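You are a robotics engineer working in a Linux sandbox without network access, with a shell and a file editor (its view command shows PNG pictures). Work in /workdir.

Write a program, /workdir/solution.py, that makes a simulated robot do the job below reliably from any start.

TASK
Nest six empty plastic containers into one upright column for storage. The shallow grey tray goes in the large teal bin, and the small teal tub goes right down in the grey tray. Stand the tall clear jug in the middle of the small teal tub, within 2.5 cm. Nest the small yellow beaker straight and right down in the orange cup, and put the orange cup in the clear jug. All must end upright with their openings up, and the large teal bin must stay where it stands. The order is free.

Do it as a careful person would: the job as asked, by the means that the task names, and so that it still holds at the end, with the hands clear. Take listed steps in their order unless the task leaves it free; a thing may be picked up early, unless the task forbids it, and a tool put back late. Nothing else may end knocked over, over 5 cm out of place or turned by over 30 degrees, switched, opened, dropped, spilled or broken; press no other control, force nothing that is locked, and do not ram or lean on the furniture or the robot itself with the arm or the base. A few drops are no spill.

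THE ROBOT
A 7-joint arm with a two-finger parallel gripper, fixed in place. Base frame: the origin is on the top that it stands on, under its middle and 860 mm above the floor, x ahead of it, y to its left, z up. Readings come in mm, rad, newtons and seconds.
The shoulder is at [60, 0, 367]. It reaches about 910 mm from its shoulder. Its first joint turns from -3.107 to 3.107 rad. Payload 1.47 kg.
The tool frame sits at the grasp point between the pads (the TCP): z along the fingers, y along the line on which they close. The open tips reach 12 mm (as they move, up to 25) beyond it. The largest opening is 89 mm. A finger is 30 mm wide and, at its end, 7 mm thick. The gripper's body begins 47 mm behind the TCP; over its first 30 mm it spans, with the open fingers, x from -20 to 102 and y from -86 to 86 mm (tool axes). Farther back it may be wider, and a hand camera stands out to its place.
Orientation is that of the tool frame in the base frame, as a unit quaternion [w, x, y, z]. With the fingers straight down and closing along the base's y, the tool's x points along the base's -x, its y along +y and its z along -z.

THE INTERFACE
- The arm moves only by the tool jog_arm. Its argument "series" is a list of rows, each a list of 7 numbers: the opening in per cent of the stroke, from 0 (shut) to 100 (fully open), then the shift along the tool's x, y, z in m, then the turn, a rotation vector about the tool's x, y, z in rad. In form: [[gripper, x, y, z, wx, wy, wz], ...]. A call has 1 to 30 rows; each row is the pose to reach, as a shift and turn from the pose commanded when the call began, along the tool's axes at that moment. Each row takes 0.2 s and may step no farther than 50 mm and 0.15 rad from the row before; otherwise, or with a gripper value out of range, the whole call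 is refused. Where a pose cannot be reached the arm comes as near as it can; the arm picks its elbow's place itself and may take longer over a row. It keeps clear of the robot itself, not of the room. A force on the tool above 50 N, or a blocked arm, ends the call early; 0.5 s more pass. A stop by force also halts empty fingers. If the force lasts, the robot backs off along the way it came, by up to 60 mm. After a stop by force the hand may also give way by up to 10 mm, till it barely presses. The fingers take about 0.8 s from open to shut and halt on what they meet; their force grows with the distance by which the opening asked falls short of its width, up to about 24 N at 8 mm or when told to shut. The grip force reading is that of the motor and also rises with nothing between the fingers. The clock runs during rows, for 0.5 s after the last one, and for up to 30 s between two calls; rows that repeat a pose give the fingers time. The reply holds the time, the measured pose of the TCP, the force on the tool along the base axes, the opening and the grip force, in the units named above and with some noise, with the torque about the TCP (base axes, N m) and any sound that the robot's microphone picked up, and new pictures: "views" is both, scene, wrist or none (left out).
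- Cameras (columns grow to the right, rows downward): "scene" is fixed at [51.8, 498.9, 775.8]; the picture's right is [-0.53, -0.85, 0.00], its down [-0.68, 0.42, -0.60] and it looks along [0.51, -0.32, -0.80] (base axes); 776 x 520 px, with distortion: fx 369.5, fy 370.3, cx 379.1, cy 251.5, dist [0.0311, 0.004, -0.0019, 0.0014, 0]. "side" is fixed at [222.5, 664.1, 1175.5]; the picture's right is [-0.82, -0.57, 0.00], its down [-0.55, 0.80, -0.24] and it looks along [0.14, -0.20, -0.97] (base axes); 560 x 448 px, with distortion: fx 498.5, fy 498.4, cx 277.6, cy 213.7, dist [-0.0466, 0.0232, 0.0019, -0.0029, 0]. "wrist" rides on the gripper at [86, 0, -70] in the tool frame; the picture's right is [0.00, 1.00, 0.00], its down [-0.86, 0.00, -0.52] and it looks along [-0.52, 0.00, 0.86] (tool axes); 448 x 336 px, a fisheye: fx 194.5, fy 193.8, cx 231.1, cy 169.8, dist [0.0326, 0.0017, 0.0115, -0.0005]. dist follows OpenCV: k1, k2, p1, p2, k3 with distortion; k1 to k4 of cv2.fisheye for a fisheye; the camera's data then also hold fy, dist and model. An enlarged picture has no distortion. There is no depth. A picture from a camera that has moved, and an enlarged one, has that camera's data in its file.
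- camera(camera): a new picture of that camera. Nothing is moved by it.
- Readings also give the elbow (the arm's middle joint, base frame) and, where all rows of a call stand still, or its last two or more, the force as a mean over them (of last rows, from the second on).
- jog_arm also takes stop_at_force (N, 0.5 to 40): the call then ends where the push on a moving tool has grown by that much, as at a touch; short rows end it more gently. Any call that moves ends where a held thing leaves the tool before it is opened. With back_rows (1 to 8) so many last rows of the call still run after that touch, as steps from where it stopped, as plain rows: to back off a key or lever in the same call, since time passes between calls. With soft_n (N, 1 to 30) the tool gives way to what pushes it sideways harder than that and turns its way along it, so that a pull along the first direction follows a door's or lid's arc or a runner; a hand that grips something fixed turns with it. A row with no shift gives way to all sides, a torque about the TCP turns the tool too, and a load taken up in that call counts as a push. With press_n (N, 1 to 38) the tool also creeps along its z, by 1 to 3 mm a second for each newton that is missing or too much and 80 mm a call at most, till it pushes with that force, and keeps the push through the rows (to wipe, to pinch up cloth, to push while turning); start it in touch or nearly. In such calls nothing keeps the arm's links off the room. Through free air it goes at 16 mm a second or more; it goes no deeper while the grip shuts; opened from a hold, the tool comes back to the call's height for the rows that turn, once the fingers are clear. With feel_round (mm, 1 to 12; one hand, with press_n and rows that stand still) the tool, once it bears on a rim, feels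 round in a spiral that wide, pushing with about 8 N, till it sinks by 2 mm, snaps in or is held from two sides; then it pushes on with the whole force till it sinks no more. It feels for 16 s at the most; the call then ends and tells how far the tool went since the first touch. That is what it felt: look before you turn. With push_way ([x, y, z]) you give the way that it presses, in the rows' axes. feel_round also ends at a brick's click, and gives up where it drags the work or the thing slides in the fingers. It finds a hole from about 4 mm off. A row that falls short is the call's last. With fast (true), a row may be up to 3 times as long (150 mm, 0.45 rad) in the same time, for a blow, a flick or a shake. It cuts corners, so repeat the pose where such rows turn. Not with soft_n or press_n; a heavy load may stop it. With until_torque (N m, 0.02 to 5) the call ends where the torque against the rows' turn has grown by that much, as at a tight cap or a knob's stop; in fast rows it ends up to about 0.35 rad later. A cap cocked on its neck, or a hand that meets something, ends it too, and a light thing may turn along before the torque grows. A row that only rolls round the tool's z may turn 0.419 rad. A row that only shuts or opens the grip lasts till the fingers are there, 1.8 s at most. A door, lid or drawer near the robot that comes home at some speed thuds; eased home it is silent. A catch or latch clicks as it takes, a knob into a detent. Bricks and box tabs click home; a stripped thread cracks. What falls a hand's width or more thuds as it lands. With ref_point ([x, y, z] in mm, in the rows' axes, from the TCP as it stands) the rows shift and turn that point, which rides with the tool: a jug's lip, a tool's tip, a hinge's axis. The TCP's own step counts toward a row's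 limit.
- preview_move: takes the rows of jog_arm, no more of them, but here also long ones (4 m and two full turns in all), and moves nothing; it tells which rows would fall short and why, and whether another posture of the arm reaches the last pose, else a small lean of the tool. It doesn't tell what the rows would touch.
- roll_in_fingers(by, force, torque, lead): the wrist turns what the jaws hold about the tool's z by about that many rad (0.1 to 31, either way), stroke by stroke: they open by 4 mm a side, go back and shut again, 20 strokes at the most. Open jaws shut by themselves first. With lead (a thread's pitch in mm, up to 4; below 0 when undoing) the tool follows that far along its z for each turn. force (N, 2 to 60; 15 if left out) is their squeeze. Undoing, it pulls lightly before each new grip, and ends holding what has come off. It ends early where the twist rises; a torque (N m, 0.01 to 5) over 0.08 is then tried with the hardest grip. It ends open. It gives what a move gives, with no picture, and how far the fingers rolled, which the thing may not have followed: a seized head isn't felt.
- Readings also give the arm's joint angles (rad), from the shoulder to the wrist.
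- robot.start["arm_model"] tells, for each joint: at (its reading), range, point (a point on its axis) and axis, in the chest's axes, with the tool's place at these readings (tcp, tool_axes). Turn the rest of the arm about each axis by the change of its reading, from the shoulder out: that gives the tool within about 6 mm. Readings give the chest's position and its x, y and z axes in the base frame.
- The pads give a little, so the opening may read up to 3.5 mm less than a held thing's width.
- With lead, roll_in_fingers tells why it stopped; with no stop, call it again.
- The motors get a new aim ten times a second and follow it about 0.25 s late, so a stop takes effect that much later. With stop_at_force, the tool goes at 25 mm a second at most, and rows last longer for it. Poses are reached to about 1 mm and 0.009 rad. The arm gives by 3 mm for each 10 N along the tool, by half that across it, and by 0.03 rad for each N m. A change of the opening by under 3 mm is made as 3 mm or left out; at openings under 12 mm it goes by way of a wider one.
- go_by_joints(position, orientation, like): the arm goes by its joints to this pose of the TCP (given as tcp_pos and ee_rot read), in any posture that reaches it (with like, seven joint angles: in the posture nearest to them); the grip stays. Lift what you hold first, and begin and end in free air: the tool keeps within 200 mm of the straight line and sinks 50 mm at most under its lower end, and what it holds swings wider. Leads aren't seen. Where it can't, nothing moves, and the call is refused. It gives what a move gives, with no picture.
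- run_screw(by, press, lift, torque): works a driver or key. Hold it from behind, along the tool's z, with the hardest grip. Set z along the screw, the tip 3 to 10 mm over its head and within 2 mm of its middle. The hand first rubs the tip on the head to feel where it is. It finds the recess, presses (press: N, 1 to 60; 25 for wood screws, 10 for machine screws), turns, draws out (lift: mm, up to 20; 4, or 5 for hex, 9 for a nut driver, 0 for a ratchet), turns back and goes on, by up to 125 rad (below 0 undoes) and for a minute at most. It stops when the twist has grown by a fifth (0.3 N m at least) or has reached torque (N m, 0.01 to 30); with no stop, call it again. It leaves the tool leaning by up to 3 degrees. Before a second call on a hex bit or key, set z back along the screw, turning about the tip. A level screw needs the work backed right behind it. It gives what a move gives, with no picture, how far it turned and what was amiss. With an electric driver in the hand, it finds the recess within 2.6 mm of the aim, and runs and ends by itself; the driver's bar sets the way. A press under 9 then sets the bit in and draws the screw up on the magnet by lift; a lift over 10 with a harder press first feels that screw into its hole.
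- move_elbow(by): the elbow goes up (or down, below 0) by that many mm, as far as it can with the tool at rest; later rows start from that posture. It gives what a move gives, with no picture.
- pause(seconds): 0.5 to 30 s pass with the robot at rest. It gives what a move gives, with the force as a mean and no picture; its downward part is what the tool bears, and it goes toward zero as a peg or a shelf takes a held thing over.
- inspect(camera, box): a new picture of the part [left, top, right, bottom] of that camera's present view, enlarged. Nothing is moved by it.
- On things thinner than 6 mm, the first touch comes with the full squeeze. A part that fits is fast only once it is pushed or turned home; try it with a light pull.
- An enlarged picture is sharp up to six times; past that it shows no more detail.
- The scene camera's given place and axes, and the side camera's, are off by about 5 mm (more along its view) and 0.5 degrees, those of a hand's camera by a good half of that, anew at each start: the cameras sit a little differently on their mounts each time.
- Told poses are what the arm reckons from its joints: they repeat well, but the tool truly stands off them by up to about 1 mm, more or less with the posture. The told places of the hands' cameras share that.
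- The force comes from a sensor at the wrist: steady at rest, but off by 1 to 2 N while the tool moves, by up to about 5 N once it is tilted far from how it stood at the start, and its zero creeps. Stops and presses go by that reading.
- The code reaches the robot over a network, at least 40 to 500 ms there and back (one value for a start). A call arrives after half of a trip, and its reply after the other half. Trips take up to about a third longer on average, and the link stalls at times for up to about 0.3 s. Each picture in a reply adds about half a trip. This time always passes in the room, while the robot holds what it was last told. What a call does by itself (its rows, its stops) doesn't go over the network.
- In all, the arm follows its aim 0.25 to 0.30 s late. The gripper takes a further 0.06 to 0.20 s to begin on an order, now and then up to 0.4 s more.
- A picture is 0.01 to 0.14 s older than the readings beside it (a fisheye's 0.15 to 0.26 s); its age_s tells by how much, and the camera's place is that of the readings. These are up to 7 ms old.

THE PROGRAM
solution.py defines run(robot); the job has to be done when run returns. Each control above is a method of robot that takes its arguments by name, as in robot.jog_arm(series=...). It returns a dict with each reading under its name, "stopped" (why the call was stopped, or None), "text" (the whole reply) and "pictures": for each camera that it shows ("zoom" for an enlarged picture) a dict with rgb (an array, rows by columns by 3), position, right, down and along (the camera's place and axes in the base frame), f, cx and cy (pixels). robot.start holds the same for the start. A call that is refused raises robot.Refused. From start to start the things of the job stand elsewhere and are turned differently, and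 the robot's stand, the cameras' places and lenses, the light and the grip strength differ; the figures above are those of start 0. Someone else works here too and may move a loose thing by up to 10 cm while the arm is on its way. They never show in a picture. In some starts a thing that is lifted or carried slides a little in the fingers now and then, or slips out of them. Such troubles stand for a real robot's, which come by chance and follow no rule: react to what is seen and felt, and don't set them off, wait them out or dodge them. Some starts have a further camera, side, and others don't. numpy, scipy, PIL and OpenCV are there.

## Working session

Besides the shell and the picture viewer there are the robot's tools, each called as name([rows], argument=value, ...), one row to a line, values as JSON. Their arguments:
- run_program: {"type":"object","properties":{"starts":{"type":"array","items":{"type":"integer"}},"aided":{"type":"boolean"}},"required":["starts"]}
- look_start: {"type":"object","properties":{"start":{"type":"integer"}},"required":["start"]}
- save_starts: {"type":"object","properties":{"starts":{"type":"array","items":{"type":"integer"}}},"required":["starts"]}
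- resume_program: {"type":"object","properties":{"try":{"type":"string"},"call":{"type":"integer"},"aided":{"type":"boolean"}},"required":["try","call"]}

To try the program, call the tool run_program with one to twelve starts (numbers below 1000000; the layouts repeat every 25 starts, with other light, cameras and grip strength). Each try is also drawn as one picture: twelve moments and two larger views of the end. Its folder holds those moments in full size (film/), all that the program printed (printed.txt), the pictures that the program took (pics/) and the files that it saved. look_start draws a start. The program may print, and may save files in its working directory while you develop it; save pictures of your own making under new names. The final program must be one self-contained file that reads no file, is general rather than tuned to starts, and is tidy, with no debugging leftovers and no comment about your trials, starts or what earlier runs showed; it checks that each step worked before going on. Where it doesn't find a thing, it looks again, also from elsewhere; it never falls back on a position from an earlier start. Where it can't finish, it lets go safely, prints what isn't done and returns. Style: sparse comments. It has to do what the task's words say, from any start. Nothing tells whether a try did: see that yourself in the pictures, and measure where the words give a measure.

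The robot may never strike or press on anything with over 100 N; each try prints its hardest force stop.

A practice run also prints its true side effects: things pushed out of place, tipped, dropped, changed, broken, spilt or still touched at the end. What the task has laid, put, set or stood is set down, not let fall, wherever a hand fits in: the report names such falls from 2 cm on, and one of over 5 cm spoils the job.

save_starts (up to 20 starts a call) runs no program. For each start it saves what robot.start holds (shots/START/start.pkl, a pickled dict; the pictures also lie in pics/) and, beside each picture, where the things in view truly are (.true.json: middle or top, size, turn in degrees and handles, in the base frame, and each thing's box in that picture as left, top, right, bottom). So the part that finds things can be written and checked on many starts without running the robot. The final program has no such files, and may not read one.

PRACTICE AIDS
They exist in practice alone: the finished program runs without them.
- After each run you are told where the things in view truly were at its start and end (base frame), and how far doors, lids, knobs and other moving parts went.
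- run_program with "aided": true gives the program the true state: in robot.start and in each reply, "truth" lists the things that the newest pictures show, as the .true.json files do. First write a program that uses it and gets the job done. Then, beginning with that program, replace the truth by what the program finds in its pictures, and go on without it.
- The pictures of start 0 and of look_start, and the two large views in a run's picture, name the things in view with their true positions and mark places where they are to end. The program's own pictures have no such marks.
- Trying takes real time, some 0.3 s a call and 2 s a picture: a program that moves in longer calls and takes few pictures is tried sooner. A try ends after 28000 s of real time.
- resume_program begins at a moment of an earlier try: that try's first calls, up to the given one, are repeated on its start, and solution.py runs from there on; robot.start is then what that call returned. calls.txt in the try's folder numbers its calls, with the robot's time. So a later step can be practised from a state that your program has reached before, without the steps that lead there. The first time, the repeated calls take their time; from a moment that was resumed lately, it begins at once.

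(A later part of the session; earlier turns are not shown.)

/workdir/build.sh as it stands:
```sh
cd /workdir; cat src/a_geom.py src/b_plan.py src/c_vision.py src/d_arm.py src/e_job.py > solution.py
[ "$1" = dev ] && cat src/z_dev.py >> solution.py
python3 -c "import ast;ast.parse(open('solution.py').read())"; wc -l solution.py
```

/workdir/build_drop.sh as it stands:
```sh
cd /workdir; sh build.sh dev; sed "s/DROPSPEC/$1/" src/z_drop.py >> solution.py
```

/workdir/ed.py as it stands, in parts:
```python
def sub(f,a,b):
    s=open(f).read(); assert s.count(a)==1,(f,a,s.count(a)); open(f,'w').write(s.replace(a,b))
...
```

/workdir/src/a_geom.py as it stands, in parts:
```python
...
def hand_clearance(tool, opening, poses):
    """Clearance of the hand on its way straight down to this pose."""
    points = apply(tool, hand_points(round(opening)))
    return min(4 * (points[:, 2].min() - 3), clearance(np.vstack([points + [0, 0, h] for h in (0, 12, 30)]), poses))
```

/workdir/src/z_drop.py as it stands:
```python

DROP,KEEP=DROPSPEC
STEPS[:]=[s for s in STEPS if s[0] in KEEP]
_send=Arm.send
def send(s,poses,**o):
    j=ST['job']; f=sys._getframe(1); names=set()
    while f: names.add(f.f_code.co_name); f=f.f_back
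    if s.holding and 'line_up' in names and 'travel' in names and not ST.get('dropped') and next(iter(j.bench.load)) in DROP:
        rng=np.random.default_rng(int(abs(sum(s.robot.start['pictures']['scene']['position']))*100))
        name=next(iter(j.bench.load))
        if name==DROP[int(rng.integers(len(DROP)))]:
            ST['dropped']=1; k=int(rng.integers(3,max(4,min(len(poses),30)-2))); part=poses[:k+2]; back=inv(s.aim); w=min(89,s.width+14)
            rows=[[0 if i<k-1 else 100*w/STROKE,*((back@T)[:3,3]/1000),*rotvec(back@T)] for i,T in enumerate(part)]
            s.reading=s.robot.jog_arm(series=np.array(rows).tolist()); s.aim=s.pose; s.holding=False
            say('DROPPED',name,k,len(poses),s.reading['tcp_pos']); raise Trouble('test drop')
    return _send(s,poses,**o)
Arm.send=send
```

View /workdir/runs/024_start216/film.png

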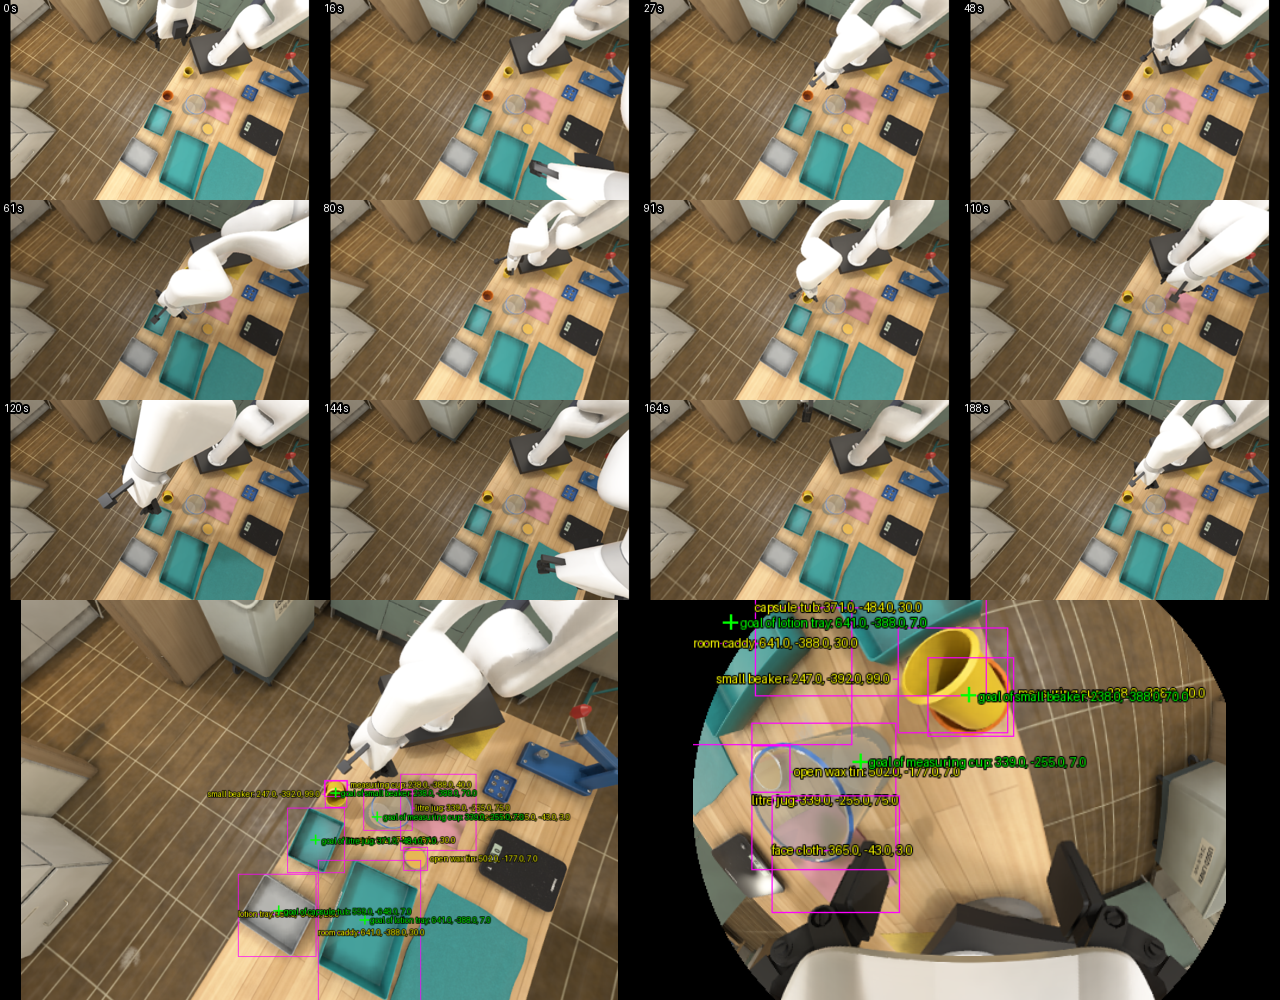

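```bash
cd /workdir && cat t_v.py; sed -n 1,30p runs/024_start216/calls.txt | cut -c1-200; tail -22 runs/024_start216/say.txt | cut -c1-170 | head -8
```

```text
import sys
from dev import *
# usage: t_v.py run idx:name ...   draws outlines (load or pose) on logged pictures
L=load(f'runs/{sys.argv[1]}/log.pkl'); ims=[]
for a in sys.argv[2:]:
    if '/' in a: r,a=a.split('/'); L=load(f'runs/{r}/log.pkl')
    i,n=a.split(':'); e=L[int(i)]; v=mkview(e,e['mount'] if e['cam']=='wrist' else np.eye(4))
    sc=640/v.rgb.shape[1]
    if n=='-': im=cv2.resize(np.ascontiguousarray(v.lens['rgb'][...,::-1]),None,fx=sc,fy=sc,interpolation=cv2.INTER_CUBIC)
    else:
        T=e['tool']@e['load'][n] if n in e['load'] else e['poses'][n]
        im=draw(v,n,T,{k:P for k,P in e['poses'].items() if k!=n},sc=sc)
    cv2.putText(im,a+' '+e['tag'],(3,14),0,0.5,(0,255,0),1); ims.append(im)
cv2.imwrite('v/a.png',mont(ims,2))
1 6.8 s jog_arm
2 7.8 s go_by_joints
3 7.8 s camera
4 10.3 s jog_arm
5 10.3 s camera
6 10.4 s camera
7 10.6 s camera
8 15.6 s jog_arm
9 15.7 s inspect
10 18.8 s jog_arm
11 18.9 s inspect
12 21.6 s jog_arm
13 21.7 s inspect
14 24.4 s jog_arm
15 24.4 s inspect
16 26.7 s jog_arm
17 26.7 s inspect
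18 29.1 s jog_arm
19 29.2 s inspect
20 31.6 s jog_arm
21 31.6 s inspect
22 35.4 s jog_arm
23 35.5 s inspect
24 41.7 s jog_arm
25 41.8 s inspect
26 45.6 s jog_arm
27 45.6 s inspect
28 48.0 s jog_arm
29 48.1 s inspect
30 49.4 s jog_arm
 179   fit #49 look cup s0.03 n162 [0. 0. 0. 0. 0. 0.] [153.  486.   31.9] y-45 t87.0  TRUE [238.0, -388.0, 40.0] y173 t0
 186   fit #50 look cup s0.57 n174 [25.2  4.5  0.7 -0.  -0.   0. ] [ 238.2 -388.5   40.7] y0 t0.0  TRUE [238.0, -388.0, 40.0] y173 t0
 186   fit #50 look cup s0.19 n166 [28.9 -7.1 -0.2  0.  -0.   2.4] [ 241.9 -400.1   31.7] y4 t87.0  TRUE [238.0, -388.0, 40.0] y173 t0
 186   fit #50 look cup s0.27 n166 [19.6  7.2  0.1 -0.   0.  17.3] [ 232.6 -385.8   32. ] y73 t87.0  TRUE [238.0, -388.0, 40.0] y173 t0
 186   fit #50 look cup s0.27 n166 [19.3  6.7  0.3 -0.   0.  -8.1] [ 232.3 -386.3   32.2] y77 t87.0  TRUE [238.0, -388.0, 40.0] y173 t0
 186   fit #50 look cup s0.13 n162 [33.1  9.2  0.  -0.  -0.  -6.9] [ 246.1 -383.8   31.9] y124 t87.0  TRUE [238.0, -388.0, 40.0] y173 t0
 186   fit #50 look cup s0.13 n166 [26.7  2.4 -0.9 -0.   0.  15.8] [ 239.7 -390.6   31. ] y-154 t87.0  TRUE [238.0, -388.0, 40.0] y173 t0
 186   fit #50 look cup s0.23 n166 [19.6  7.9  0.3  0.  -0.  14.3] [ 232.6 -385.1   32.2] y-112 t87.0  TRUE [238.0, -388.0, 40.0] y173 t0
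```

```bash
cd /workdir && for f in $(grep -l "left the tool\|slipped out" runs/0[0-2]*/say.txt | grep -v "runs/024"); do echo "== $f"; grep -B12 -m1 "slipped out" $f | grep -v "  fit" | cut -c1-200 | tail -6; done 2>/dev/null | head -120
```

```text
== runs/008_start0/say.txt
118 down True [0.3 0.  2.3] [0.4, 0.0, -0.5] 2.9 tray [374.0, 657.0, 27.0] y45 t2 bin [389.0, 672.0, 30.0] y-135 t0
120 open [0.1, 0.3, -0.1] tray [373.0, 658.0, 24.0] y45 t0
124 left tray [373.0, 658.0, 24.0] y45 t0 bin [389.0, 672.0, 30.0] y-135 t0
132 tub grip cost 0.4 roll 6 slant 0 wd 513 [15. 64. 64.] holdslant 0
141 shut 2.9 [0.0, 0.5, 0.7] [-0.04, -0.04, 0.0]
143 TROUBLE tub it slipped out of the fingers [515.5, 369.0, 88.4] 0.0 tub [482.0, 422.0, 30.0] y-135 t0
== runs/008_start5/say.txt
124 open [0.2, -0.3, -0.1] tray [427.0, 675.0, 24.0] y-134 t0
128 left tray [427.0, 675.0, 24.0] y-134 t0 bin [465.0, 697.0, 30.0] y46 t0
134 tub grip cost 0.1 roll -33 slant 0 wd 579 [84. -0. 64.] holdslant 0
144 shut 2.9 [0.2, -0.7, -0.1] [0.14, -0.02, 0.0]
146   inhand [-0.9 -0.2  0.6] 2.9 tub [505.0, 418.0, 55.0] y107 t0
148 TROUBLE tub it slipped out of the fingers [481.9, 497.4, 154.2] 0.0 tub [503.0, 424.0, 30.0] y107 t0
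== runs/010_start14/say.txt
  53   -> grip cost 0.5 roll 35 slant 4/4 wd 158 hold [ 1.  0. 81.]
  53 pick beaker
  61   -> (57.1, [-0.2, 0.0, -0.5])
  61 line_up beaker cup
  61    stop: stopped in row 4: the held thing left the tool; the commanded pose is now the measured one [272.1, 39.0, 182.6] [-0.1, 0.2, 0.0] 0.0 
  63   RAISED in line_up Dropped('it slipped out of the fingers')
== runs/017_start14/say.txt
 169 hover beaker
 173   -> grip cost 1.2 roll 6 slant 2/85 wd 608 hold [-12.   0.  49.]
 173 pick beaker
 182   -> (59.1, [-0.2, -0.3, -0.6])
 182    stop: stopped in row 4: the held thing left the tool; the commanded pose is now the measured one [726.3, -69.1, 96.8] [-0.1, 0.0, -0.3] 0.0 
 184   RAISED in stand_up Trouble('the load slipped out of the fingers')
== runs/018_start14/say.txt
 178 hover beaker
 186   -> grip cost 1.6 roll 113 slant 32/55 wd 164 hold [-7.  0. 51.]
 186 pick beaker
 194   -> (59.1, [-2.5, 1.1, -0.7])
 194    stop: stopped in row 5: the held thing left the tool; the commanded pose is now the measured one [279.2, 22.2, 143.0] [-2.3, 1.6, -0.5] 0.0 
 196   RAISED in stand_up Trouble('the load slipped out of the fingers')
== runs/019_start61/say.txt
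 134   -> grip cost 1.0 roll -31 slant 14/14 wd 610 hold [-94.   6.  37.]
 134 pick tray
 142   -> (2.8, [-0.1, -0.3, -2.5])
 142 line_up tray bin
 142    stop: stopped in row 12: the held thing left the tool; the commanded pose is now the measured on [530.4, -464.5, 138.0] [-0.4, -0.6, -0.3] 0.0 
 146   RAISED in line_up Trouble('the load slipped out of the fingers')
== runs/022_start79/say.txt
 264   -> grip cost 0.0 roll -21 slant 0/0 wd 564 hold [84. -0. 64.]
 264 pick tub
 273   -> (2.9, [0.2, 0.1, -2.1])
 273 line_up tub tray
 273    stop: stopped in row 6: the held thing left the tool; the commanded pose is now the measured one [474.4, 483.4, 164.3] [0.4, 0.1, -0.7] 0.0 
 275   RAISED in line_up Trouble('the load slipped out of the fingers')
== runs/023_start85/say.txt
  99   -> grip cost 4.4 roll -7 slant 14/14 wd 150 hold [ 5.  0. 80.]
  99 pick beaker
 106   -> (57.6, [0.2, -0.4, -0.2])
 106 line_up beaker cup
 106    stop: stopped in row 7: the held thing left the tool; the commanded pose is now the measured one [236.5, -25.9, 195.0] [0.2, 0.0, -0.3] 14.1 
 108   RAISED in line_up Trouble('the load slipped out of the fingers')
== runs/023_start92/say.txt
 211   -> grip cost 11.6 roll 3 slant 21/21 wd 631 hold [-69.  74.  37.]
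 211 pick tray
 220   -> (2.8, [-1.0, 0.1, -1.3])
 220 line_up tray bin
 220    stop: stopped in row 6: the held thing left the tool; the commanded pose is now the measured one [535.9, 611.5, 137.1] [-1.0, -0.3, 1.1] 0.0 
 223   RAISED in line_up Trouble('the load slipped out of the fingers')
```

```bash
cd /workdir && cat ed.py && python3 - <<'EOF'
from ed import *
sub(g,"for h in (0, 12, 30)]), poses))","for h in (0, 12, 30, 70)]), poses))")
EOF
sh build_drop.sh "['tray','tub'],['tray','tub']"
```

```text
def sub(f,a,b):
    s=open(f).read(); assert s.count(a)==1,(f,a,s.count(a)); open(f,'w').write(s.replace(a,b))
g='src/a_geom.py'; p='src/b_plan.py'; v='src/c_vision.py'; d='src/d_arm.py'; j='src/e_job.py'
1392 solution.py
```

run_program(starts=[230,231,232,233,234,235,236,237,238,239,240,241], aided=true)

```text
start 230: the program ran to its end; ended at 156 s after 73 calls; force stops 0; side effects: capsule tub was dropped, not set down; capsule tub was let fall 8 cm into its place; picture: runs/025_start230/film.png
truly, at the start (base frame, mm): lotion tray middle [636.0, 594.0, 20.0], turned -135.0 degrees; room caddy middle [465.0, 697.0, 30.0], turned 46.0 degrees; capsule tub middle [506.0, 418.0, 30.0], turned 107.0 degrees; litre jug middle [238.0, 316.0, 75.0], turned -135.0 degrees; small beaker middle [286.0, 190.0, 35.0], turned -24.0 degrees; measuring cup middle [389.0, 262.0, 40.0], turned -135.0 degrees
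truly, at the end (base frame, mm): lotion tray middle [423.0, 674.0, 24.0], turned -134.0 degrees; room caddy middle [465.0, 697.0, 30.0], turned 46.0 degrees; capsule tub middle [421.0, 675.0, 38.0], turned -137.0 degrees; litre jug middle [238.0, 316.0, 75.0], turned -135.0 degrees; small beaker middle [286.0, 190.0, 35.0], turned -24.0 degrees; measuring cup middle [389.0, 262.0, 40.0], turned -135.0 degrees; face cloth middle [78.0, 400.0, 3.0], its own corners [[66.0, 543.0, 3.0], [-62.0, 393.0, 3.0], [88.0, 263.0, 3.0], [216.0, 413.0, 3.0]], 100% lying open; duster middle [-134.0, 131.0, 1.0], its own corners [[-120.0, 259.0, 1.0], [-259.0, 149.0, 1.0], [-150.0, 9.0, 1.0], [-11.0, 118.0, 1.0]], 100% lying open; open wax tin middle [212.0, 537.0, 7.0], turned -135.0 degrees
truly, parts that move: table scale tare button slides from 0 (shut) to 2 (open) mm: -0 at the start, -0 to -0 on the way, -0 at the end
Trying again: test drop.

start 231: the program ran to its end; ended at 323 s after 156 calls; force stops 0; side effects: none; picture: runs/025_start231/film.png
truly, at the start (base frame, mm): lotion tray middle [907.0, -74.0, 20.0], turned 81.0 degrees; room caddy middle [764.0, 193.0, 30.0], turned 7.0 degrees; capsule tub middle [591.0, -75.0, 30.0], turned -73.0 degrees; litre jug middle [374.0, 28.0, 75.0], turned 98.0 degrees; small beaker middle [187.0, -28.0, 35.0], turned -16.0 degrees; measuring cup middle [289.0, -100.0, 40.0], turned -178.0 degrees
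truly, at the end (base frame, mm): lotion tray middle [721.0, 197.0, 24.0], turned -173.0 degrees; room caddy middle [764.0, 193.0, 30.0], turned 7.0 degrees; capsule tub middle [719.0, 199.0, 38.0], turned 7.0 degrees; litre jug middle [374.0, 28.0, 75.0], turned 98.0 degrees; small beaker middle [187.0, -28.0, 35.0], turned -16.0 degrees; measuring cup middle [289.0, -100.0, 40.0], turned -178.0 degrees; open wax tin middle [480.0, 230.0, 7.0], turned 180.0 degrees; hand towel middle [719.0, 470.0, 3.0], its own corners [[932.0, 620.0, 3.0], [511.0, 604.0, 3.0], [511.0, 328.0, 3.0], [932.0, 344.0, 3.0]], 100% lying open; table scale tare button middle [385.0, 434.0, 19.0], slid to -0.0 (shut 0.0, open 2.0)
truly, parts that move: table scale tare button slides from 0 (shut) to 2 (open) mm: -0 at the start, -0 to -0 on the way, -0 at the end; snap press lever turns from 0 (shut) to 20 (open) degrees: -0 at the start, -0 to -0 on the way, -0 at the end
Trying again: test drop.
Trying again: the tray is not below the fingers.

start 232: the program ran to its end; ended at 203 s after 103 calls; force stops 0; side effects: none; picture: runs/025_start232/film.png
truly, at the start (base frame, mm): lotion tray middle [587.0, -655.0, 20.0], turned -43.0 degrees; room caddy middle [636.0, -354.0, 30.0], turned 135.0 degrees; capsule tub middle [421.0, -484.0, 30.0], turned 25.0 degrees; litre jug middle [271.0, -214.0, 75.0], turned 173.0 degrees; small beaker middle [113.0, -180.0, 35.0], turned 175.0 degrees; measuring cup middle [156.0, -303.0, 40.0], turned 111.0 degrees; open wax tin middle [502.0, -177.0, 7.0], turned 135.0 degrees; face cloth middle [365.0, -43.0, 3.0], its own corners [[508.0, -31.0, 3.0], [358.0, 98.0, 3.0], [228.0, -53.0, 3.0], [378.0, -181.0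, 3.0]], 100% lying open
truly, at the end (base frame, mm): lotion tray middle [638.0, -355.0, 24.0], turned -45.0 degrees; room caddy middle [636.0, -354.0, 30.0], turned 135.0 degrees; capsule tub middle [640.0, -356.0, 38.0], turned -45.0 degrees; litre jug middle [271.0, -214.0, 75.0], turned 173.0 degrees; small beaker middle [113.0, -180.0, 35.0], turned 175.0 degrees; measuring cup middle [156.0, -303.0, 40.0], turned 111.0 degrees; open wax tin middle [502.0, -177.0, 7.0], turned 135.0 degrees; hand towel middle [841.0, -175.0, 3.0], its own corners [[1098.0, -220.0, 3.0], [789.0, 66.0, 3.0], [593.0, -129.0, 3.0], [902.0, -416.0, 3.0]], 100% lying open; table scale tare button middle [579.0, 35.0, 19.0], slid to -0.0 (shut 0.0, open 2.0); face cloth middle [365.0, -43.0, 3.0], its own corners [[508.0, -31.0, 3.0], [358.0, 98.0, 3.0], [228.0, -53.0, 3.0], [378.0, -181.0, 3.0]], 100% lying open
truly, parts that move: table scale tare button slides from 0 (shut) to 2 (open) mm: -0 at the start, -0 to -0 on the way, -0 at the end
Trying again: test drop.

start 233: the program ran to its end; ended at 313 s after 157 calls; force stops 0; side effects: none; picture: runs/025_start233/film.png
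truly, at the start (base frame, mm): lotion tray middle [649.0, 571.0, 20.0], turned 47.0 degrees; room caddy middle [431.0, 651.0, 30.0], turned -128.0 degrees; capsule tub middle [481.0, 424.0, 30.0], turned -135.0 degrees; litre jug middle [329.0, 353.0, 75.0], turned -129.0 degrees; small beaker middle [235.0, 184.0, 35.0], turned 162.0 degrees; measuring cup middle [431.0, 269.0, 40.0], turned 150.0 degrees; face cloth middle [78.0, 400.0, 3.0], its own corners [[66.0, 543.0, 3.0], [-62.0, 393.0, 3.0], [88.0, 263.0, 3.0], [217.0, 413.0, 3.0]], 100% lying open
truly, at the end (base frame, mm): lotion tray middle [418.0, 633.0, 24.0], turned 53.0 degrees; room caddy middle [431.0, 651.0, 30.0], turned -128.0 degrees; capsule tub middle [417.0, 633.0, 38.0], turned 52.0 degrees; litre jug middle [329.0, 353.0, 75.0], turned -129.0 degrees; small beaker middle [235.0, 184.0, 35.0], turned 162.0 degrees; measuring cup middle [431.0, 269.0, 40.0], turned 150.0 degrees; open wax tin middle [212.0, 537.0, 7.0], turned -135.0 degrees; hand towel middle [211.0, 876.0, 3.0], its own corners [[255.0, 1133.0, 3.0], [-30.0, 824.0, 3.0], [165.0, 628.0, 3.0], [451.0, 938.0, 3.0]], 100% lying open; face cloth middle [78.0, 400.0, 3.0], its own corners [[66.0, 543.0, 3.0], [-62.0, 393.0, 3.0], [88.0, 263.0, 3.0], [217.0, 413.0, 3.0]], 100% lying open
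truly, parts that move: table scale tare button slides from 0 (shut) to 2 (open) mm: -0 at the start, -0 to -0 on the way, -0 at the end
Trying again: the tray is not below the fingers.
Trying again: test drop.
Trying again: the load slipped out of the fingers.

start 234: the program ran to its end; ended at 187 s after 103 calls; force stops 0; side effects: none; picture: runs/025_start234/film.png
truly, at the start (base frame, mm): lotion tray middle [915.0, -47.0, 20.0], turned -54.0 degrees; room caddy middle [750.0, 200.0, 30.0], turned 180.0 degrees; capsule tub middle [650.0, -68.0, 30.0], turned -38.0 degrees; litre jug middle [470.0, 60.0, 75.0], turned 180.0 degrees; small beaker middle [274.0, -26.0, 35.0], turned 5.0 degrees; measuring cup middle [476.0, -114.0, 40.0], turned -80.0 degrees
truly, at the end (base frame, mm): lotion tray middle [746.0, 200.0, 24.0], turned -6.0 degrees; room caddy middle [750.0, 200.0, 30.0], turned 180.0 degrees; capsule tub middle [748.0, 201.0, 38.0], turned -6.0 degrees; litre jug middle [470.0, 60.0, 75.0], turned 180.0 degrees; small beaker middle [274.0, -26.0, 35.0], turned 5.0 degrees; measuring cup middle [476.0, -114.0, 40.0], turned -80.0 degrees; open wax tin middle [530.0, 230.0, 7.0], turned 180.0 degrees; hand towel middle [769.0, 470.0, 3.0], its own corners [[982.0, 620.0, 3.0], [561.0, 604.0, 3.0], [561.0, 328.0, 3.0], [982.0, 344.0, 3.0]], 100% lying open; table scale tare button middle [435.0, 434.0, 19.0], slid to -0.0 (shut 0.0, open 2.0); face cloth middle [338.0, 227.0, 3.0], its own corners [[431.0, 337.0, 3.0], [234.0, 322.0, 3.0], [248.0, 124.0, 3.0], [445.0, 139.0, 3.0]], 100% lying open
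truly, parts that move: table scale tare button slides from 0 (shut) to 2 (open) mm: -0 at the start, -0 to -0 on the way, -0 at the end
Trying again: the tray sits badly in the fingers.
Trying again: test drop.

start 235: the program ran to its end; ended at 177 s after 82 calls; force stops 0; side effects: none; picture: runs/025_start235/film.png
truly, at the start (base frame, mm): lotion tray middle [898.0, -63.0, 20.0], turned 122.0 degrees; room caddy middle [811.0, 191.0, 30.0], turned -172.0 degrees; capsule tub middle [571.0, -55.0, 30.0], turned -57.0 degrees; litre jug middle [358.0, 43.0, 75.0], turned -127.0 degrees; small beaker middle [219.0, -74.0, 35.0], turned 92.0 degrees; measuring cup middle [395.0, -126.0, 40.0], turned 179.0 degrees; open wax tin middle [480.0, 230.0, 7.0], turned -180.0 degrees; face cloth middle [288.0, 228.0, 3.0], its own corners [[381.0, 337.0, 3.0], [184.0, 322.0, 3.0], [198.0, 124.0, 3.0], [395.0, 139.0, 3.0]], 100% lying open; table scale tare button middle [385.0, 434.0, 19.0], slid to -0.0 (shut 0.0, open 2.0)
truly, at the end (base frame, mm): lotion tray middle [826.0, 182.0, 24.0], turned -172.0 degrees; room caddy middle [811.0, 191.0, 30.0], turned -172.0 degrees; capsule tub middle [824.0, 181.0, 38.0], turned 8.0 degrees; litre jug middle [358.0, 43.0, 75.0], turned -127.0 degrees; small beaker middle [219.0, -74.0, 35.0], turned 92.0 degrees; measuring cup middle [395.0, -126.0, 40.0], turned 179.0 degrees; open wax tin middle [480.0, 230.0, 7.0], turned -180.0 degrees; hand towel middle [719.0, 471.0, 3.0], its own corners [[932.0, 621.0, 3.0], [511.0, 604.0, 3.0], [511.0, 328.0, 3.0], [932.0, 344.0, 3.0]], 100% lying open
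truly, parts that move: table scale tare button slides from 0 (shut) to 2 (open) mm: -0 at the start, -0 to -0 on the way, -0 at the end
Trying again: test drop.

start 236: the program ran to its end; ended at 186 s after 106 calls; force stops 0; side effects: none; picture: runs/025_start236/film.png
truly, at the start (base frame, mm): lotion tray middle [542.0, -618.0, 20.0], turned 1.0 degrees; room caddy middle [636.0, -354.0, 30.0], turned 135.0 degrees; capsule tub middle [373.0, -441.0, 30.0], turned -54.0 degrees; litre jug middle [402.0, -252.0, 75.0], turned -57.0 degrees; small beaker middle [202.0, -134.0, 35.0], turned 43.0 degrees; measuring cup middle [173.0, -320.0, 40.0], turned 3.0 degrees
truly, at the end (base frame, mm): lotion tray middle [637.0, -353.0, 24.0], turned -45.0 degrees; room caddy middle [636.0, -353.0, 30.0], turned 135.0 degrees; capsule tub middle [620.0, -368.0, 74.0], turned -38.0 degrees; litre jug middle [402.0, -252.0, 75.0], turned -57.0 degrees; small beaker middle [202.0, -134.0, 35.0], turned 43.0 degrees; measuring cup middle [173.0, -320.0, 40.0], turned 3.0 degrees; open wax tin middle [502.0, -177.0, 7.0], turned 135.0 degrees; hand towel middle [841.0, -175.0, 3.0], its own corners [[1098.0, -220.0, 3.0], [789.0, 66.0, 3.0], [593.0, -129.0, 3.0], [902.0, -416.0, 3.0]], 100% lying open
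truly, parts that move: table scale tare button slides from 0 (shut) to 2 (open) mm: -0 at the start, -0 to -0 on the way, -0 at the end
Trying again: test drop.
Stopped: not found: tub.
Not done: the tub is not seated in the tray.

start 237: the program ran to its end; ended at 233 s after 133 calls; force stops 0; side effects: none; picture: runs/025_start237/film.png
truly, at the start (base frame, mm): lotion tray middle [916.0, -76.0, 20.0], turned -171.0 degrees; room caddy middle [700.0, 200.0, 30.0], turned 180.0 degrees; capsule tub middle [600.0, -75.0, 30.0], turned 142.0 degrees; litre jug middle [465.0, 97.0, 75.0], turned 2.0 degrees; small beaker middle [273.0, 78.0, 35.0], turned 61.0 degrees; measuring cup middle [401.0, -122.0, 40.0], turned 169.0 degrees; open wax tin middle [480.0, 230.0, 7.0], turned 180.0 degrees; face cloth middle [288.0, 227.0, 3.0], its own corners [[381.0, 337.0, 3.0], [184.0, 322.0, 3.0], [198.0, 124.0, 3.0], [395.0, 139.0, 3.0]], 100% lying open
truly, at the end (base frame, mm): lotion tray middle [701.0, 200.0, 24.0], turned 180.0 degrees; room caddy middle [701.0, 203.0, 30.0], turned -180.0 degrees; capsule tub middle [701.0, 199.0, 38.0], turned 179.0 degrees; litre jug middle [465.0, 97.0, 75.0], turned 2.0 degrees; small beaker middle [273.0, 78.0, 35.0], turned 61.0 degrees; measuring cup middle [401.0, -122.0, 40.0], turned 169.0 degrees; open wax tin middle [480.0, 230.0, 7.0], turned 180.0 degrees; hand towel middle [719.0, 470.0, 3.0], its own corners [[932.0, 620.0, 3.0], [511.0, 604.0, 3.0], [511.0, 328.0, 3.0], [932.0, 344.0, 3.0]], 100% lying open; table scale tare button middle [385.0, 434.0, 19.0], slid to -0.0 (shut 0.0, open 2.0); face cloth middle [288.0, 227.0, 3.0], its own corners [[381.0, 337.0, 3.0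], [184.0, 322.0, 3.0], [198.0, 124.0, 3.0], [395.0, 139.0, 3.0]], 100% lying open
truly, parts that move: table scale tare button slides from 0 (shut) to 2 (open) mm: -0 at the start, -0 to -0 on the way, -0 at the end
Trying again: the tub is not below the fingers.
Trying again: test drop.

start 238: the program ran to its end; ended at 209 s after 107 calls; force stops 0; side effects: none; picture: runs/025_start238/film.png
truly, at the start (base frame, mm): lotion tray middle [914.0, -57.0, 20.0], turned -132.0 degrees; room caddy middle [700.0, 200.0, 30.0], turned 180.0 degrees; capsule tub middle [587.0, -4.0, 30.0], turned 92.0 degrees; litre jug middle [429.0, 45.0, 75.0], turned 87.0 degrees; small beaker middle [287.0, 14.0, 35.0], turned 73.0 degrees; measuring cup middle [383.0, -111.0, 40.0], turned 173.0 degrees
truly, at the end (base frame, mm): lotion tray middle [701.0, 202.0, 24.0], turned 180.0 degrees; room caddy middle [700.0, 200.0, 30.0], turned 180.0 degrees; capsule tub middle [702.0, 204.0, 38.0], turned 0.0 degrees; litre jug middle [429.0, 45.0, 75.0], turned 87.0 degrees; small beaker middle [287.0, 14.0, 35.0], turned 73.0 degrees; measuring cup middle [383.0, -111.0, 40.0], turned 173.0 degrees; open wax tin middle [480.0, 230.0, 7.0], turned 180.0 degrees; hand towel middle [719.0, 470.0, 3.0], its own corners [[932.0, 620.0, 3.0], [511.0, 604.0, 3.0], [511.0, 328.0, 3.0], [932.0, 344.0, 3.0]], 100% lying open; table scale tare button middle [385.0, 434.0, 19.0], slid to -0.0 (shut 0.0, open 2.0); face cloth middle [288.0, 227.0, 3.0], its own corners [[381.0, 337.0, 3.0], [184.0, 322.0, 3.0], [198.0, 124.0, 3.0], [395.0, 139.0, 3.0]], 100% lying open
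truly, parts that move: table scale tare button slides from 0 (shut) to 2 (open) mm: -0 at the start, -0 to -0 on the way, -0 at the end
Trying again: test drop.

start 239: the program ran to its end; ended at 157 s after 75 calls; force stops 0; side effects: none; picture: runs/025_start239/film.png
truly, at the start (base frame, mm): lotion tray middle [905.0, -61.0, 20.0], turned -48.0 degrees; room caddy middle [700.0, 200.0, 30.0], turned 180.0 degrees; capsule tub middle [572.0, -86.0, 30.0], turned -87.0 degrees; litre jug middle [420.0, 60.0, 75.0], turned 180.0 degrees; small beaker middle [271.0, 39.0, 35.0], turned -172.0 degrees; measuring cup middle [412.0, -122.0, 40.0], turned -177.0 degrees; open wax tin middle [480.0, 230.0, 7.0], turned 180.0 degrees; face cloth middle [288.0, 227.0, 3.0], its own corners [[381.0, 337.0, 3.0], [184.0, 322.0, 3.0], [198.0, 124.0, 3.0], [395.0, 139.0, 3.0]], 100% lying open; table scale tare button middle [385.0, 434.0, 19.0], slid to -0.0 (shut 0.0, open 2.0)
truly, at the end (base frame, mm): lotion tray middle [698.0, 197.0, 24.0], turned -1.0 degrees; room caddy middle [700.0, 200.0, 30.0], turned 180.0 degrees; capsule tub middle [701.0, 196.0, 38.0], turned -1.0 degrees; litre jug middle [420.0, 60.0, 75.0], turned 180.0 degrees; small beaker middle [271.0, 39.0, 35.0], turned -172.0 degrees; measuring cup middle [412.0, -122.0, 40.0], turned -177.0 degrees; open wax tin middle [480.0, 230.0, 7.0], turned 180.0 degrees; hand towel middle [719.0, 470.0, 3.0], its own corners [[932.0, 620.0, 3.0], [511.0, 604.0, 3.0], [511.0, 328.0, 3.0], [932.0, 344.0, 3.0]], 100% lying open; table scale tare button middle [385.0, 434.0, 19.0], slid to -0.0 (shut 0.0, open 2.0); face cloth middle [288.0, 227.0, 3.0], its own corners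 [[381.0, 337.0, 3.0], [184.0, 322.0, 3.0], [198.0, 124.0, 3.0], [395.0, 139.0, 3.0]], 100% lying open
truly, parts that move: table scale tare button slides from 0 (shut) to 2 (open) mm: -0 at the start, -0 to -0 on the way, -0 at the end
Trying again: test drop.

start 240: the program ran to its end; ended at 147 s after 85 calls; force stops 0; side effects: none; picture: runs/025_start240/film.png
truly, at the start (base frame, mm): lotion tray middle [679.0, 557.0, 20.0], turned -134.0 degrees; room caddy middle [389.0, 672.0, 30.0], turned -135.0 degrees; capsule tub middle [523.0, 407.0, 30.0], turned -135.0 degrees; litre jug middle [290.0, 375.0, 75.0], turned -135.0 degrees; small beaker middle [230.0, 276.0, 35.0], turned -124.0 degrees; measuring cup middle [403.0, 310.0, 40.0], turned -102.0 degrees; face cloth middle [78.0, 400.0, 3.0], its own corners [[66.0, 543.0, 3.0], [-62.0, 393.0, 3.0], [88.0, 263.0, 3.0], [216.0, 413.0, 3.0]], 100% lying open; open wax tin middle [212.0, 537.0, 7.0], turned -135.0 degrees; table scale tare button middle [1.0, 614.0, 19.0], slid to -0.0 (shut 0.0, open 2.0); snap stud middle [-124.0, 377.0, 7.0], turned 48.0 degrees
truly, at the end (base frame, mm): lotion tray middle [543.0, 612.0, 80.0], turned -134.0 degrees; room caddy middle [389.0, 672.0, 30.0], turned -135.0 degrees; capsule tub middle [523.0, 407.0, 30.0], turned -135.0 degrees; litre jug middle [290.0, 375.0, 75.0], turned -135.0 degrees; small beaker middle [230.0, 276.0, 35.0], turned -124.0 degrees; measuring cup middle [403.0, 310.0, 40.0], turned -102.0 degrees; open wax tin middle [212.0, 537.0, 7.0], turned -135.0 degrees
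truly, parts that move: table scale tare button slides from 0 (shut) to 2 (open) mm: -0 at the start, -0 to -0 on the way, -0 at the end
Trying again: test drop.
Stopped: not found: tray.
Not done: the tray is not seated in the bin.
Not done: the tub is not seated in the tray.

start 241: the program ran to its end; ended at 190 s after 97 calls; force stops 0; side effects: none; picture: runs/025_start241/film.png
truly, at the start (base frame, mm): lotion tray middle [559.0, -648.0, 20.0], turned -133.0 degrees; room caddy middle [641.0, -388.0, 30.0], turned -37.0 degrees; capsule tub middle [371.0, -484.0, 30.0], turned -37.0 degrees; litre jug middle [339.0, -255.0, 75.0], turned 135.0 degrees; small beaker middle [93.0, -198.0, 35.0], turned -129.0 degrees; measuring cup middle [236.0, -387.0, 40.0], turned 171.0 degrees; face cloth middle [365.0, -43.0, 3.0], its own corners [[508.0, -31.0, 3.0], [358.0, 98.0, 3.0], [228.0, -53.0, 3.0], [378.0, -181.0, 3.0]], 100% lying open; open wax tin middle [502.0, -177.0, 7.0], turned 135.0 degrees; table scale tare button middle [579.0, 35.0, 19.0], slid to -0.0 (shut 0.0, open 2.0)
truly, at the end (base frame, mm): lotion tray middle [634.0, -366.0, 24.0], turned -37.0 degrees; room caddy middle [641.0, -388.0, 30.0], turned -37.0 degrees; capsule tub middle [634.0, -365.0, 38.0], turned -36.0 degrees; litre jug middle [339.0, -255.0, 75.0], turned 135.0 degrees; small beaker middle [93.0, -198.0, 35.0], turned -129.0 degrees; measuring cup middle [236.0, -387.0, 40.0], turned 171.0 degrees; open wax tin middle [502.0, -177.0, 7.0], turned 135.0 degrees; hand towel middle [841.0, -175.0, 3.0], its own corners [[1098.0, -220.0, 3.0], [789.0, 66.0, 3.0], [593.0, -129.0, 3.0], [902.0, -416.0, 3.0]], 100% lying open; table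 scale tare button middle [579.0, 35.0, 19.0], slid to -0.0 (shut 0.0, open 2.0); face cloth middle [365.0, -43.0, 3.0], its own corners [[508.0, -31.0, 3.0], [358.0, 98.0, 3.0], [228.0, -53.0, 3.0], [378.0, -181.0, 3.0]], 100% lying open
truly, parts that move: table scale tare button slides from 0 (shut) to 2 (open) mm: -0 at the start, -0 to -0 on the way, -0 at the end
Trying again: test drop.
```

```bash
cd /workdir && for s in 236 240; do echo == $s; sed -n '/DROPPED/,$p' runs/025_start$s/say.txt | cut -c1-175 | head -24; done; python3 - <<'EOF'
import cv2,numpy as np
ims=[cv2.imread(f'/workdir/runs/025_start{s}/film.png')[600:1000] for s in (236,240)]
cv2.imwrite('/workdir/v/a.png',np.vstack(ims))
EOF
```

```text
== 236
 116 DROPPED tub 15 22 [593.5, -396.3, 164.3]
 116   RAISED in line_up Trouble('test drop')
 116   RAISED in nest Trouble('test drop')
 116 recover
 116 release
 118   -> ([593.3, -396.4, 164.3], [0.1, -0.4, 0.3])
 118 review
 122 square_up
 123   -> [-0.6 -0.4 -0.   2.1 -0.   1.4  0. ]
 126   fit #23 look bin s0.82 n396 [-0.2 -0.1  0.   0.  -0.   0.1] [ 638.1 -352.3   30.4] y135 t0.0  TRUE [636.0, -353.0, 30.0] y135 t0
 126   fit #23 look bin s0.82 n396 [-0.7 -0.2  0.2  0.6 -1.3  0.2] [ 638.2 -352.5   30.5] y135 t0.4  TRUE [636.0, -353.0, 30.0] y135 t0
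 129   fit #24 look tub s0.35 n359 [-6.  16.5  2.8  0.  -0.  12.5] [ 630.8 -367.8   41.4] y142 t0.0  TRUE [620.0, -368.0, 74.0] y-38 t0
 129   fit #24 look tub s0.67 n365 [-5.1 17.4  9.8  3.9 -4.  13.1] [ 628.3 -368.    48.5] y142 t3.4  TRUE [620.0, -368.0, 74.0] y-38 t0
 131   fit #25 look tub s0.46 n367 [ 0.4 -2.7  4.8  0.  -0.  -0.6] [ 627.8 -365.6   53.3] y142 t0.0  TRUE [620.0, -368.0, 74.0] y-38 t0
 131   fit #25 look tub s0.63 n371 [ 3.7  0.3  9.4 -0.6  0.6  0.1] [ 625.9 -365.9   58. ] y142 t2.9  TRUE [620.0, -368.0, 74.0] y-38 t0
 131 find ['tub']
 136 square_up
 136   -> [-0.6 -0.4  0.   2.1  0.   1.4 -0. ]
 143   fit #30 look tub s0.20 n357 [ -4.8 -10.7   7.2   0.    0.    2.5] [ 580.6 -321.8   37.2] y141 t0.0  TRUE [620.0, -368.0, 74.0] y-38 t0
 143   fit #30 look tub s0.04 n261 [  4.  -12.1   5.    6.4  16.9  -0.9] [ 577.1 -319.5   35.5] y140 t9.7  TRUE [620.0, -368.0, 74.0] y-38 t0
 146   fit #31 look tub s0.46 n366 [-11.6 -10.7   5.1   0.   -0.    3.8] [ 636.7 -365.3   35.1] y142 t0.0  TRUE [620.0, -368.0, 74.0] y-38 t0
 146   fit #31 look tub s0.59 n365 [-12.6 -11.5   6.1   6.2  -5.5   4.6] [ 635.7 -365.7   36.2] y142 t4.4  TRUE [620.0, -368.0, 74.0] y-38 t0
 148   fit #32 look tub s0.39 n320 [ 0.8  0.9  3.4  0.  -0.   2.6] [ 588.1 -283.1   33.4] y-135 t0.0  TRUE [620.0, -368.0, 74.0] y-38 t0
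 148   fit #32 look tub s0.05 n160 [-3.1 -1.3 -1.7  1.6  1.5  2.5] [ 589.9 -278.9   28.3] y-135 t1.2  TRUE [620.0, -368.0, 74.0] y-38 t0
== 240
  72 DROPPED tray 12 23 [358.3, 635.2, 137.6]
  72   RAISED in line_up Trouble('test drop')
  72   RAISED in nest Trouble('test drop')
  72 recover
  72 release
  74   -> ([358.2, 635.2, 137.6], [0.1, -0.3, -0.1])
  74 review
  78 square_up
  80   -> [ 1.1 -0.4  0.   2.1  0.   1.4 -0. ]
  82   fit #17 look bin s0.70 n392 [ 0.2  0.2  0.3 -0.   0.   0.1] [388.4 673.5  30.8] y45 t0.0  TRUE [389.0, 672.0, 30.0] y-135 t0
  82   fit #17 look bin s0.70 n392 [ 0.3  0.2  0.3 -0.2  0.1  0.1] [388.4 673.6  30.8] y45 t0.1  TRUE [389.0, 672.0, 30.0] y-135 t0
  86   fit #18 look tub s0.95 n390 [ 1.7  3.2  0.5 -0.   0.  -0.1] [522.8 408.1  30.5] y45 t0.0  TRUE [523.0, 407.0, 30.0] y-135 t0
  89   fit #19 look tray s0.02 n384 [18.2  2.7  0.3 -0.   0.   1.5] [468.1 647.2  25. ] y46 t0.0  TRUE [543.0, 612.0, 80.0] y-134 t0
  89   fit #19 look tray s0.02 n304 [ 25.    4.  -17.9   2.6  -8.2  -1. ] [472.6 654.2   7. ] y45 t4.1  TRUE [543.0, 612.0, 80.0] y-134 t0
  89 find ['tray']
  94 square_up
  95   -> [ 1.1 -0.4 -0.   2.1 -0.   1.4  0. ]
 102   fit #24 look tray s0.34 n378 [10.6 10.2 10.1 -0.   0.  -5.1] [545.5 635.7  30.1] y46 t0.0  TRUE [543.0, 612.0, 80.0] y-134 t0
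 102   fit #24 look tray s0.35 n378 [11.5 12.1  7.3 -6.8  0.4 -5.7] [545.5 636.8  27.3] y45 t3.2  TRUE [543.0, 612.0, 80.0] y-134 t0
 104   fit #25 look tray s0.36 n381 [-18.8  11.4   9.7  -0.    0.   -5.1] [543.  632.7  29.7] y46 t0.0  TRUE [543.0, 612.0, 80.0] y-134 t0
 104   fit #25 look tray s0.44 n381 [-17.3  13.3   6.5  -6.6   2.9  -5.5] [543.  633.9  26.6] y45 t3.4  TRUE [543.0, 612.0, 80.0] y-134 t0
 107   fit #26 look tray s0.34 n381 [  4.6 -17.    8.2  -0.    0.    3.4] [549.1 633.   28.2] y46 t0.0  TRUE [543.0, 612.0, 80.0] y-134 t0
 107   fit #26 look tray s0.34 n379 [  6.  -15.9   5.   -4.5   1.2   3. ] [549.8 634.1  25. ] y45 t2.2  TRUE [543.0, 612.0, 80.0] y-134 t0
 113 square_up
```

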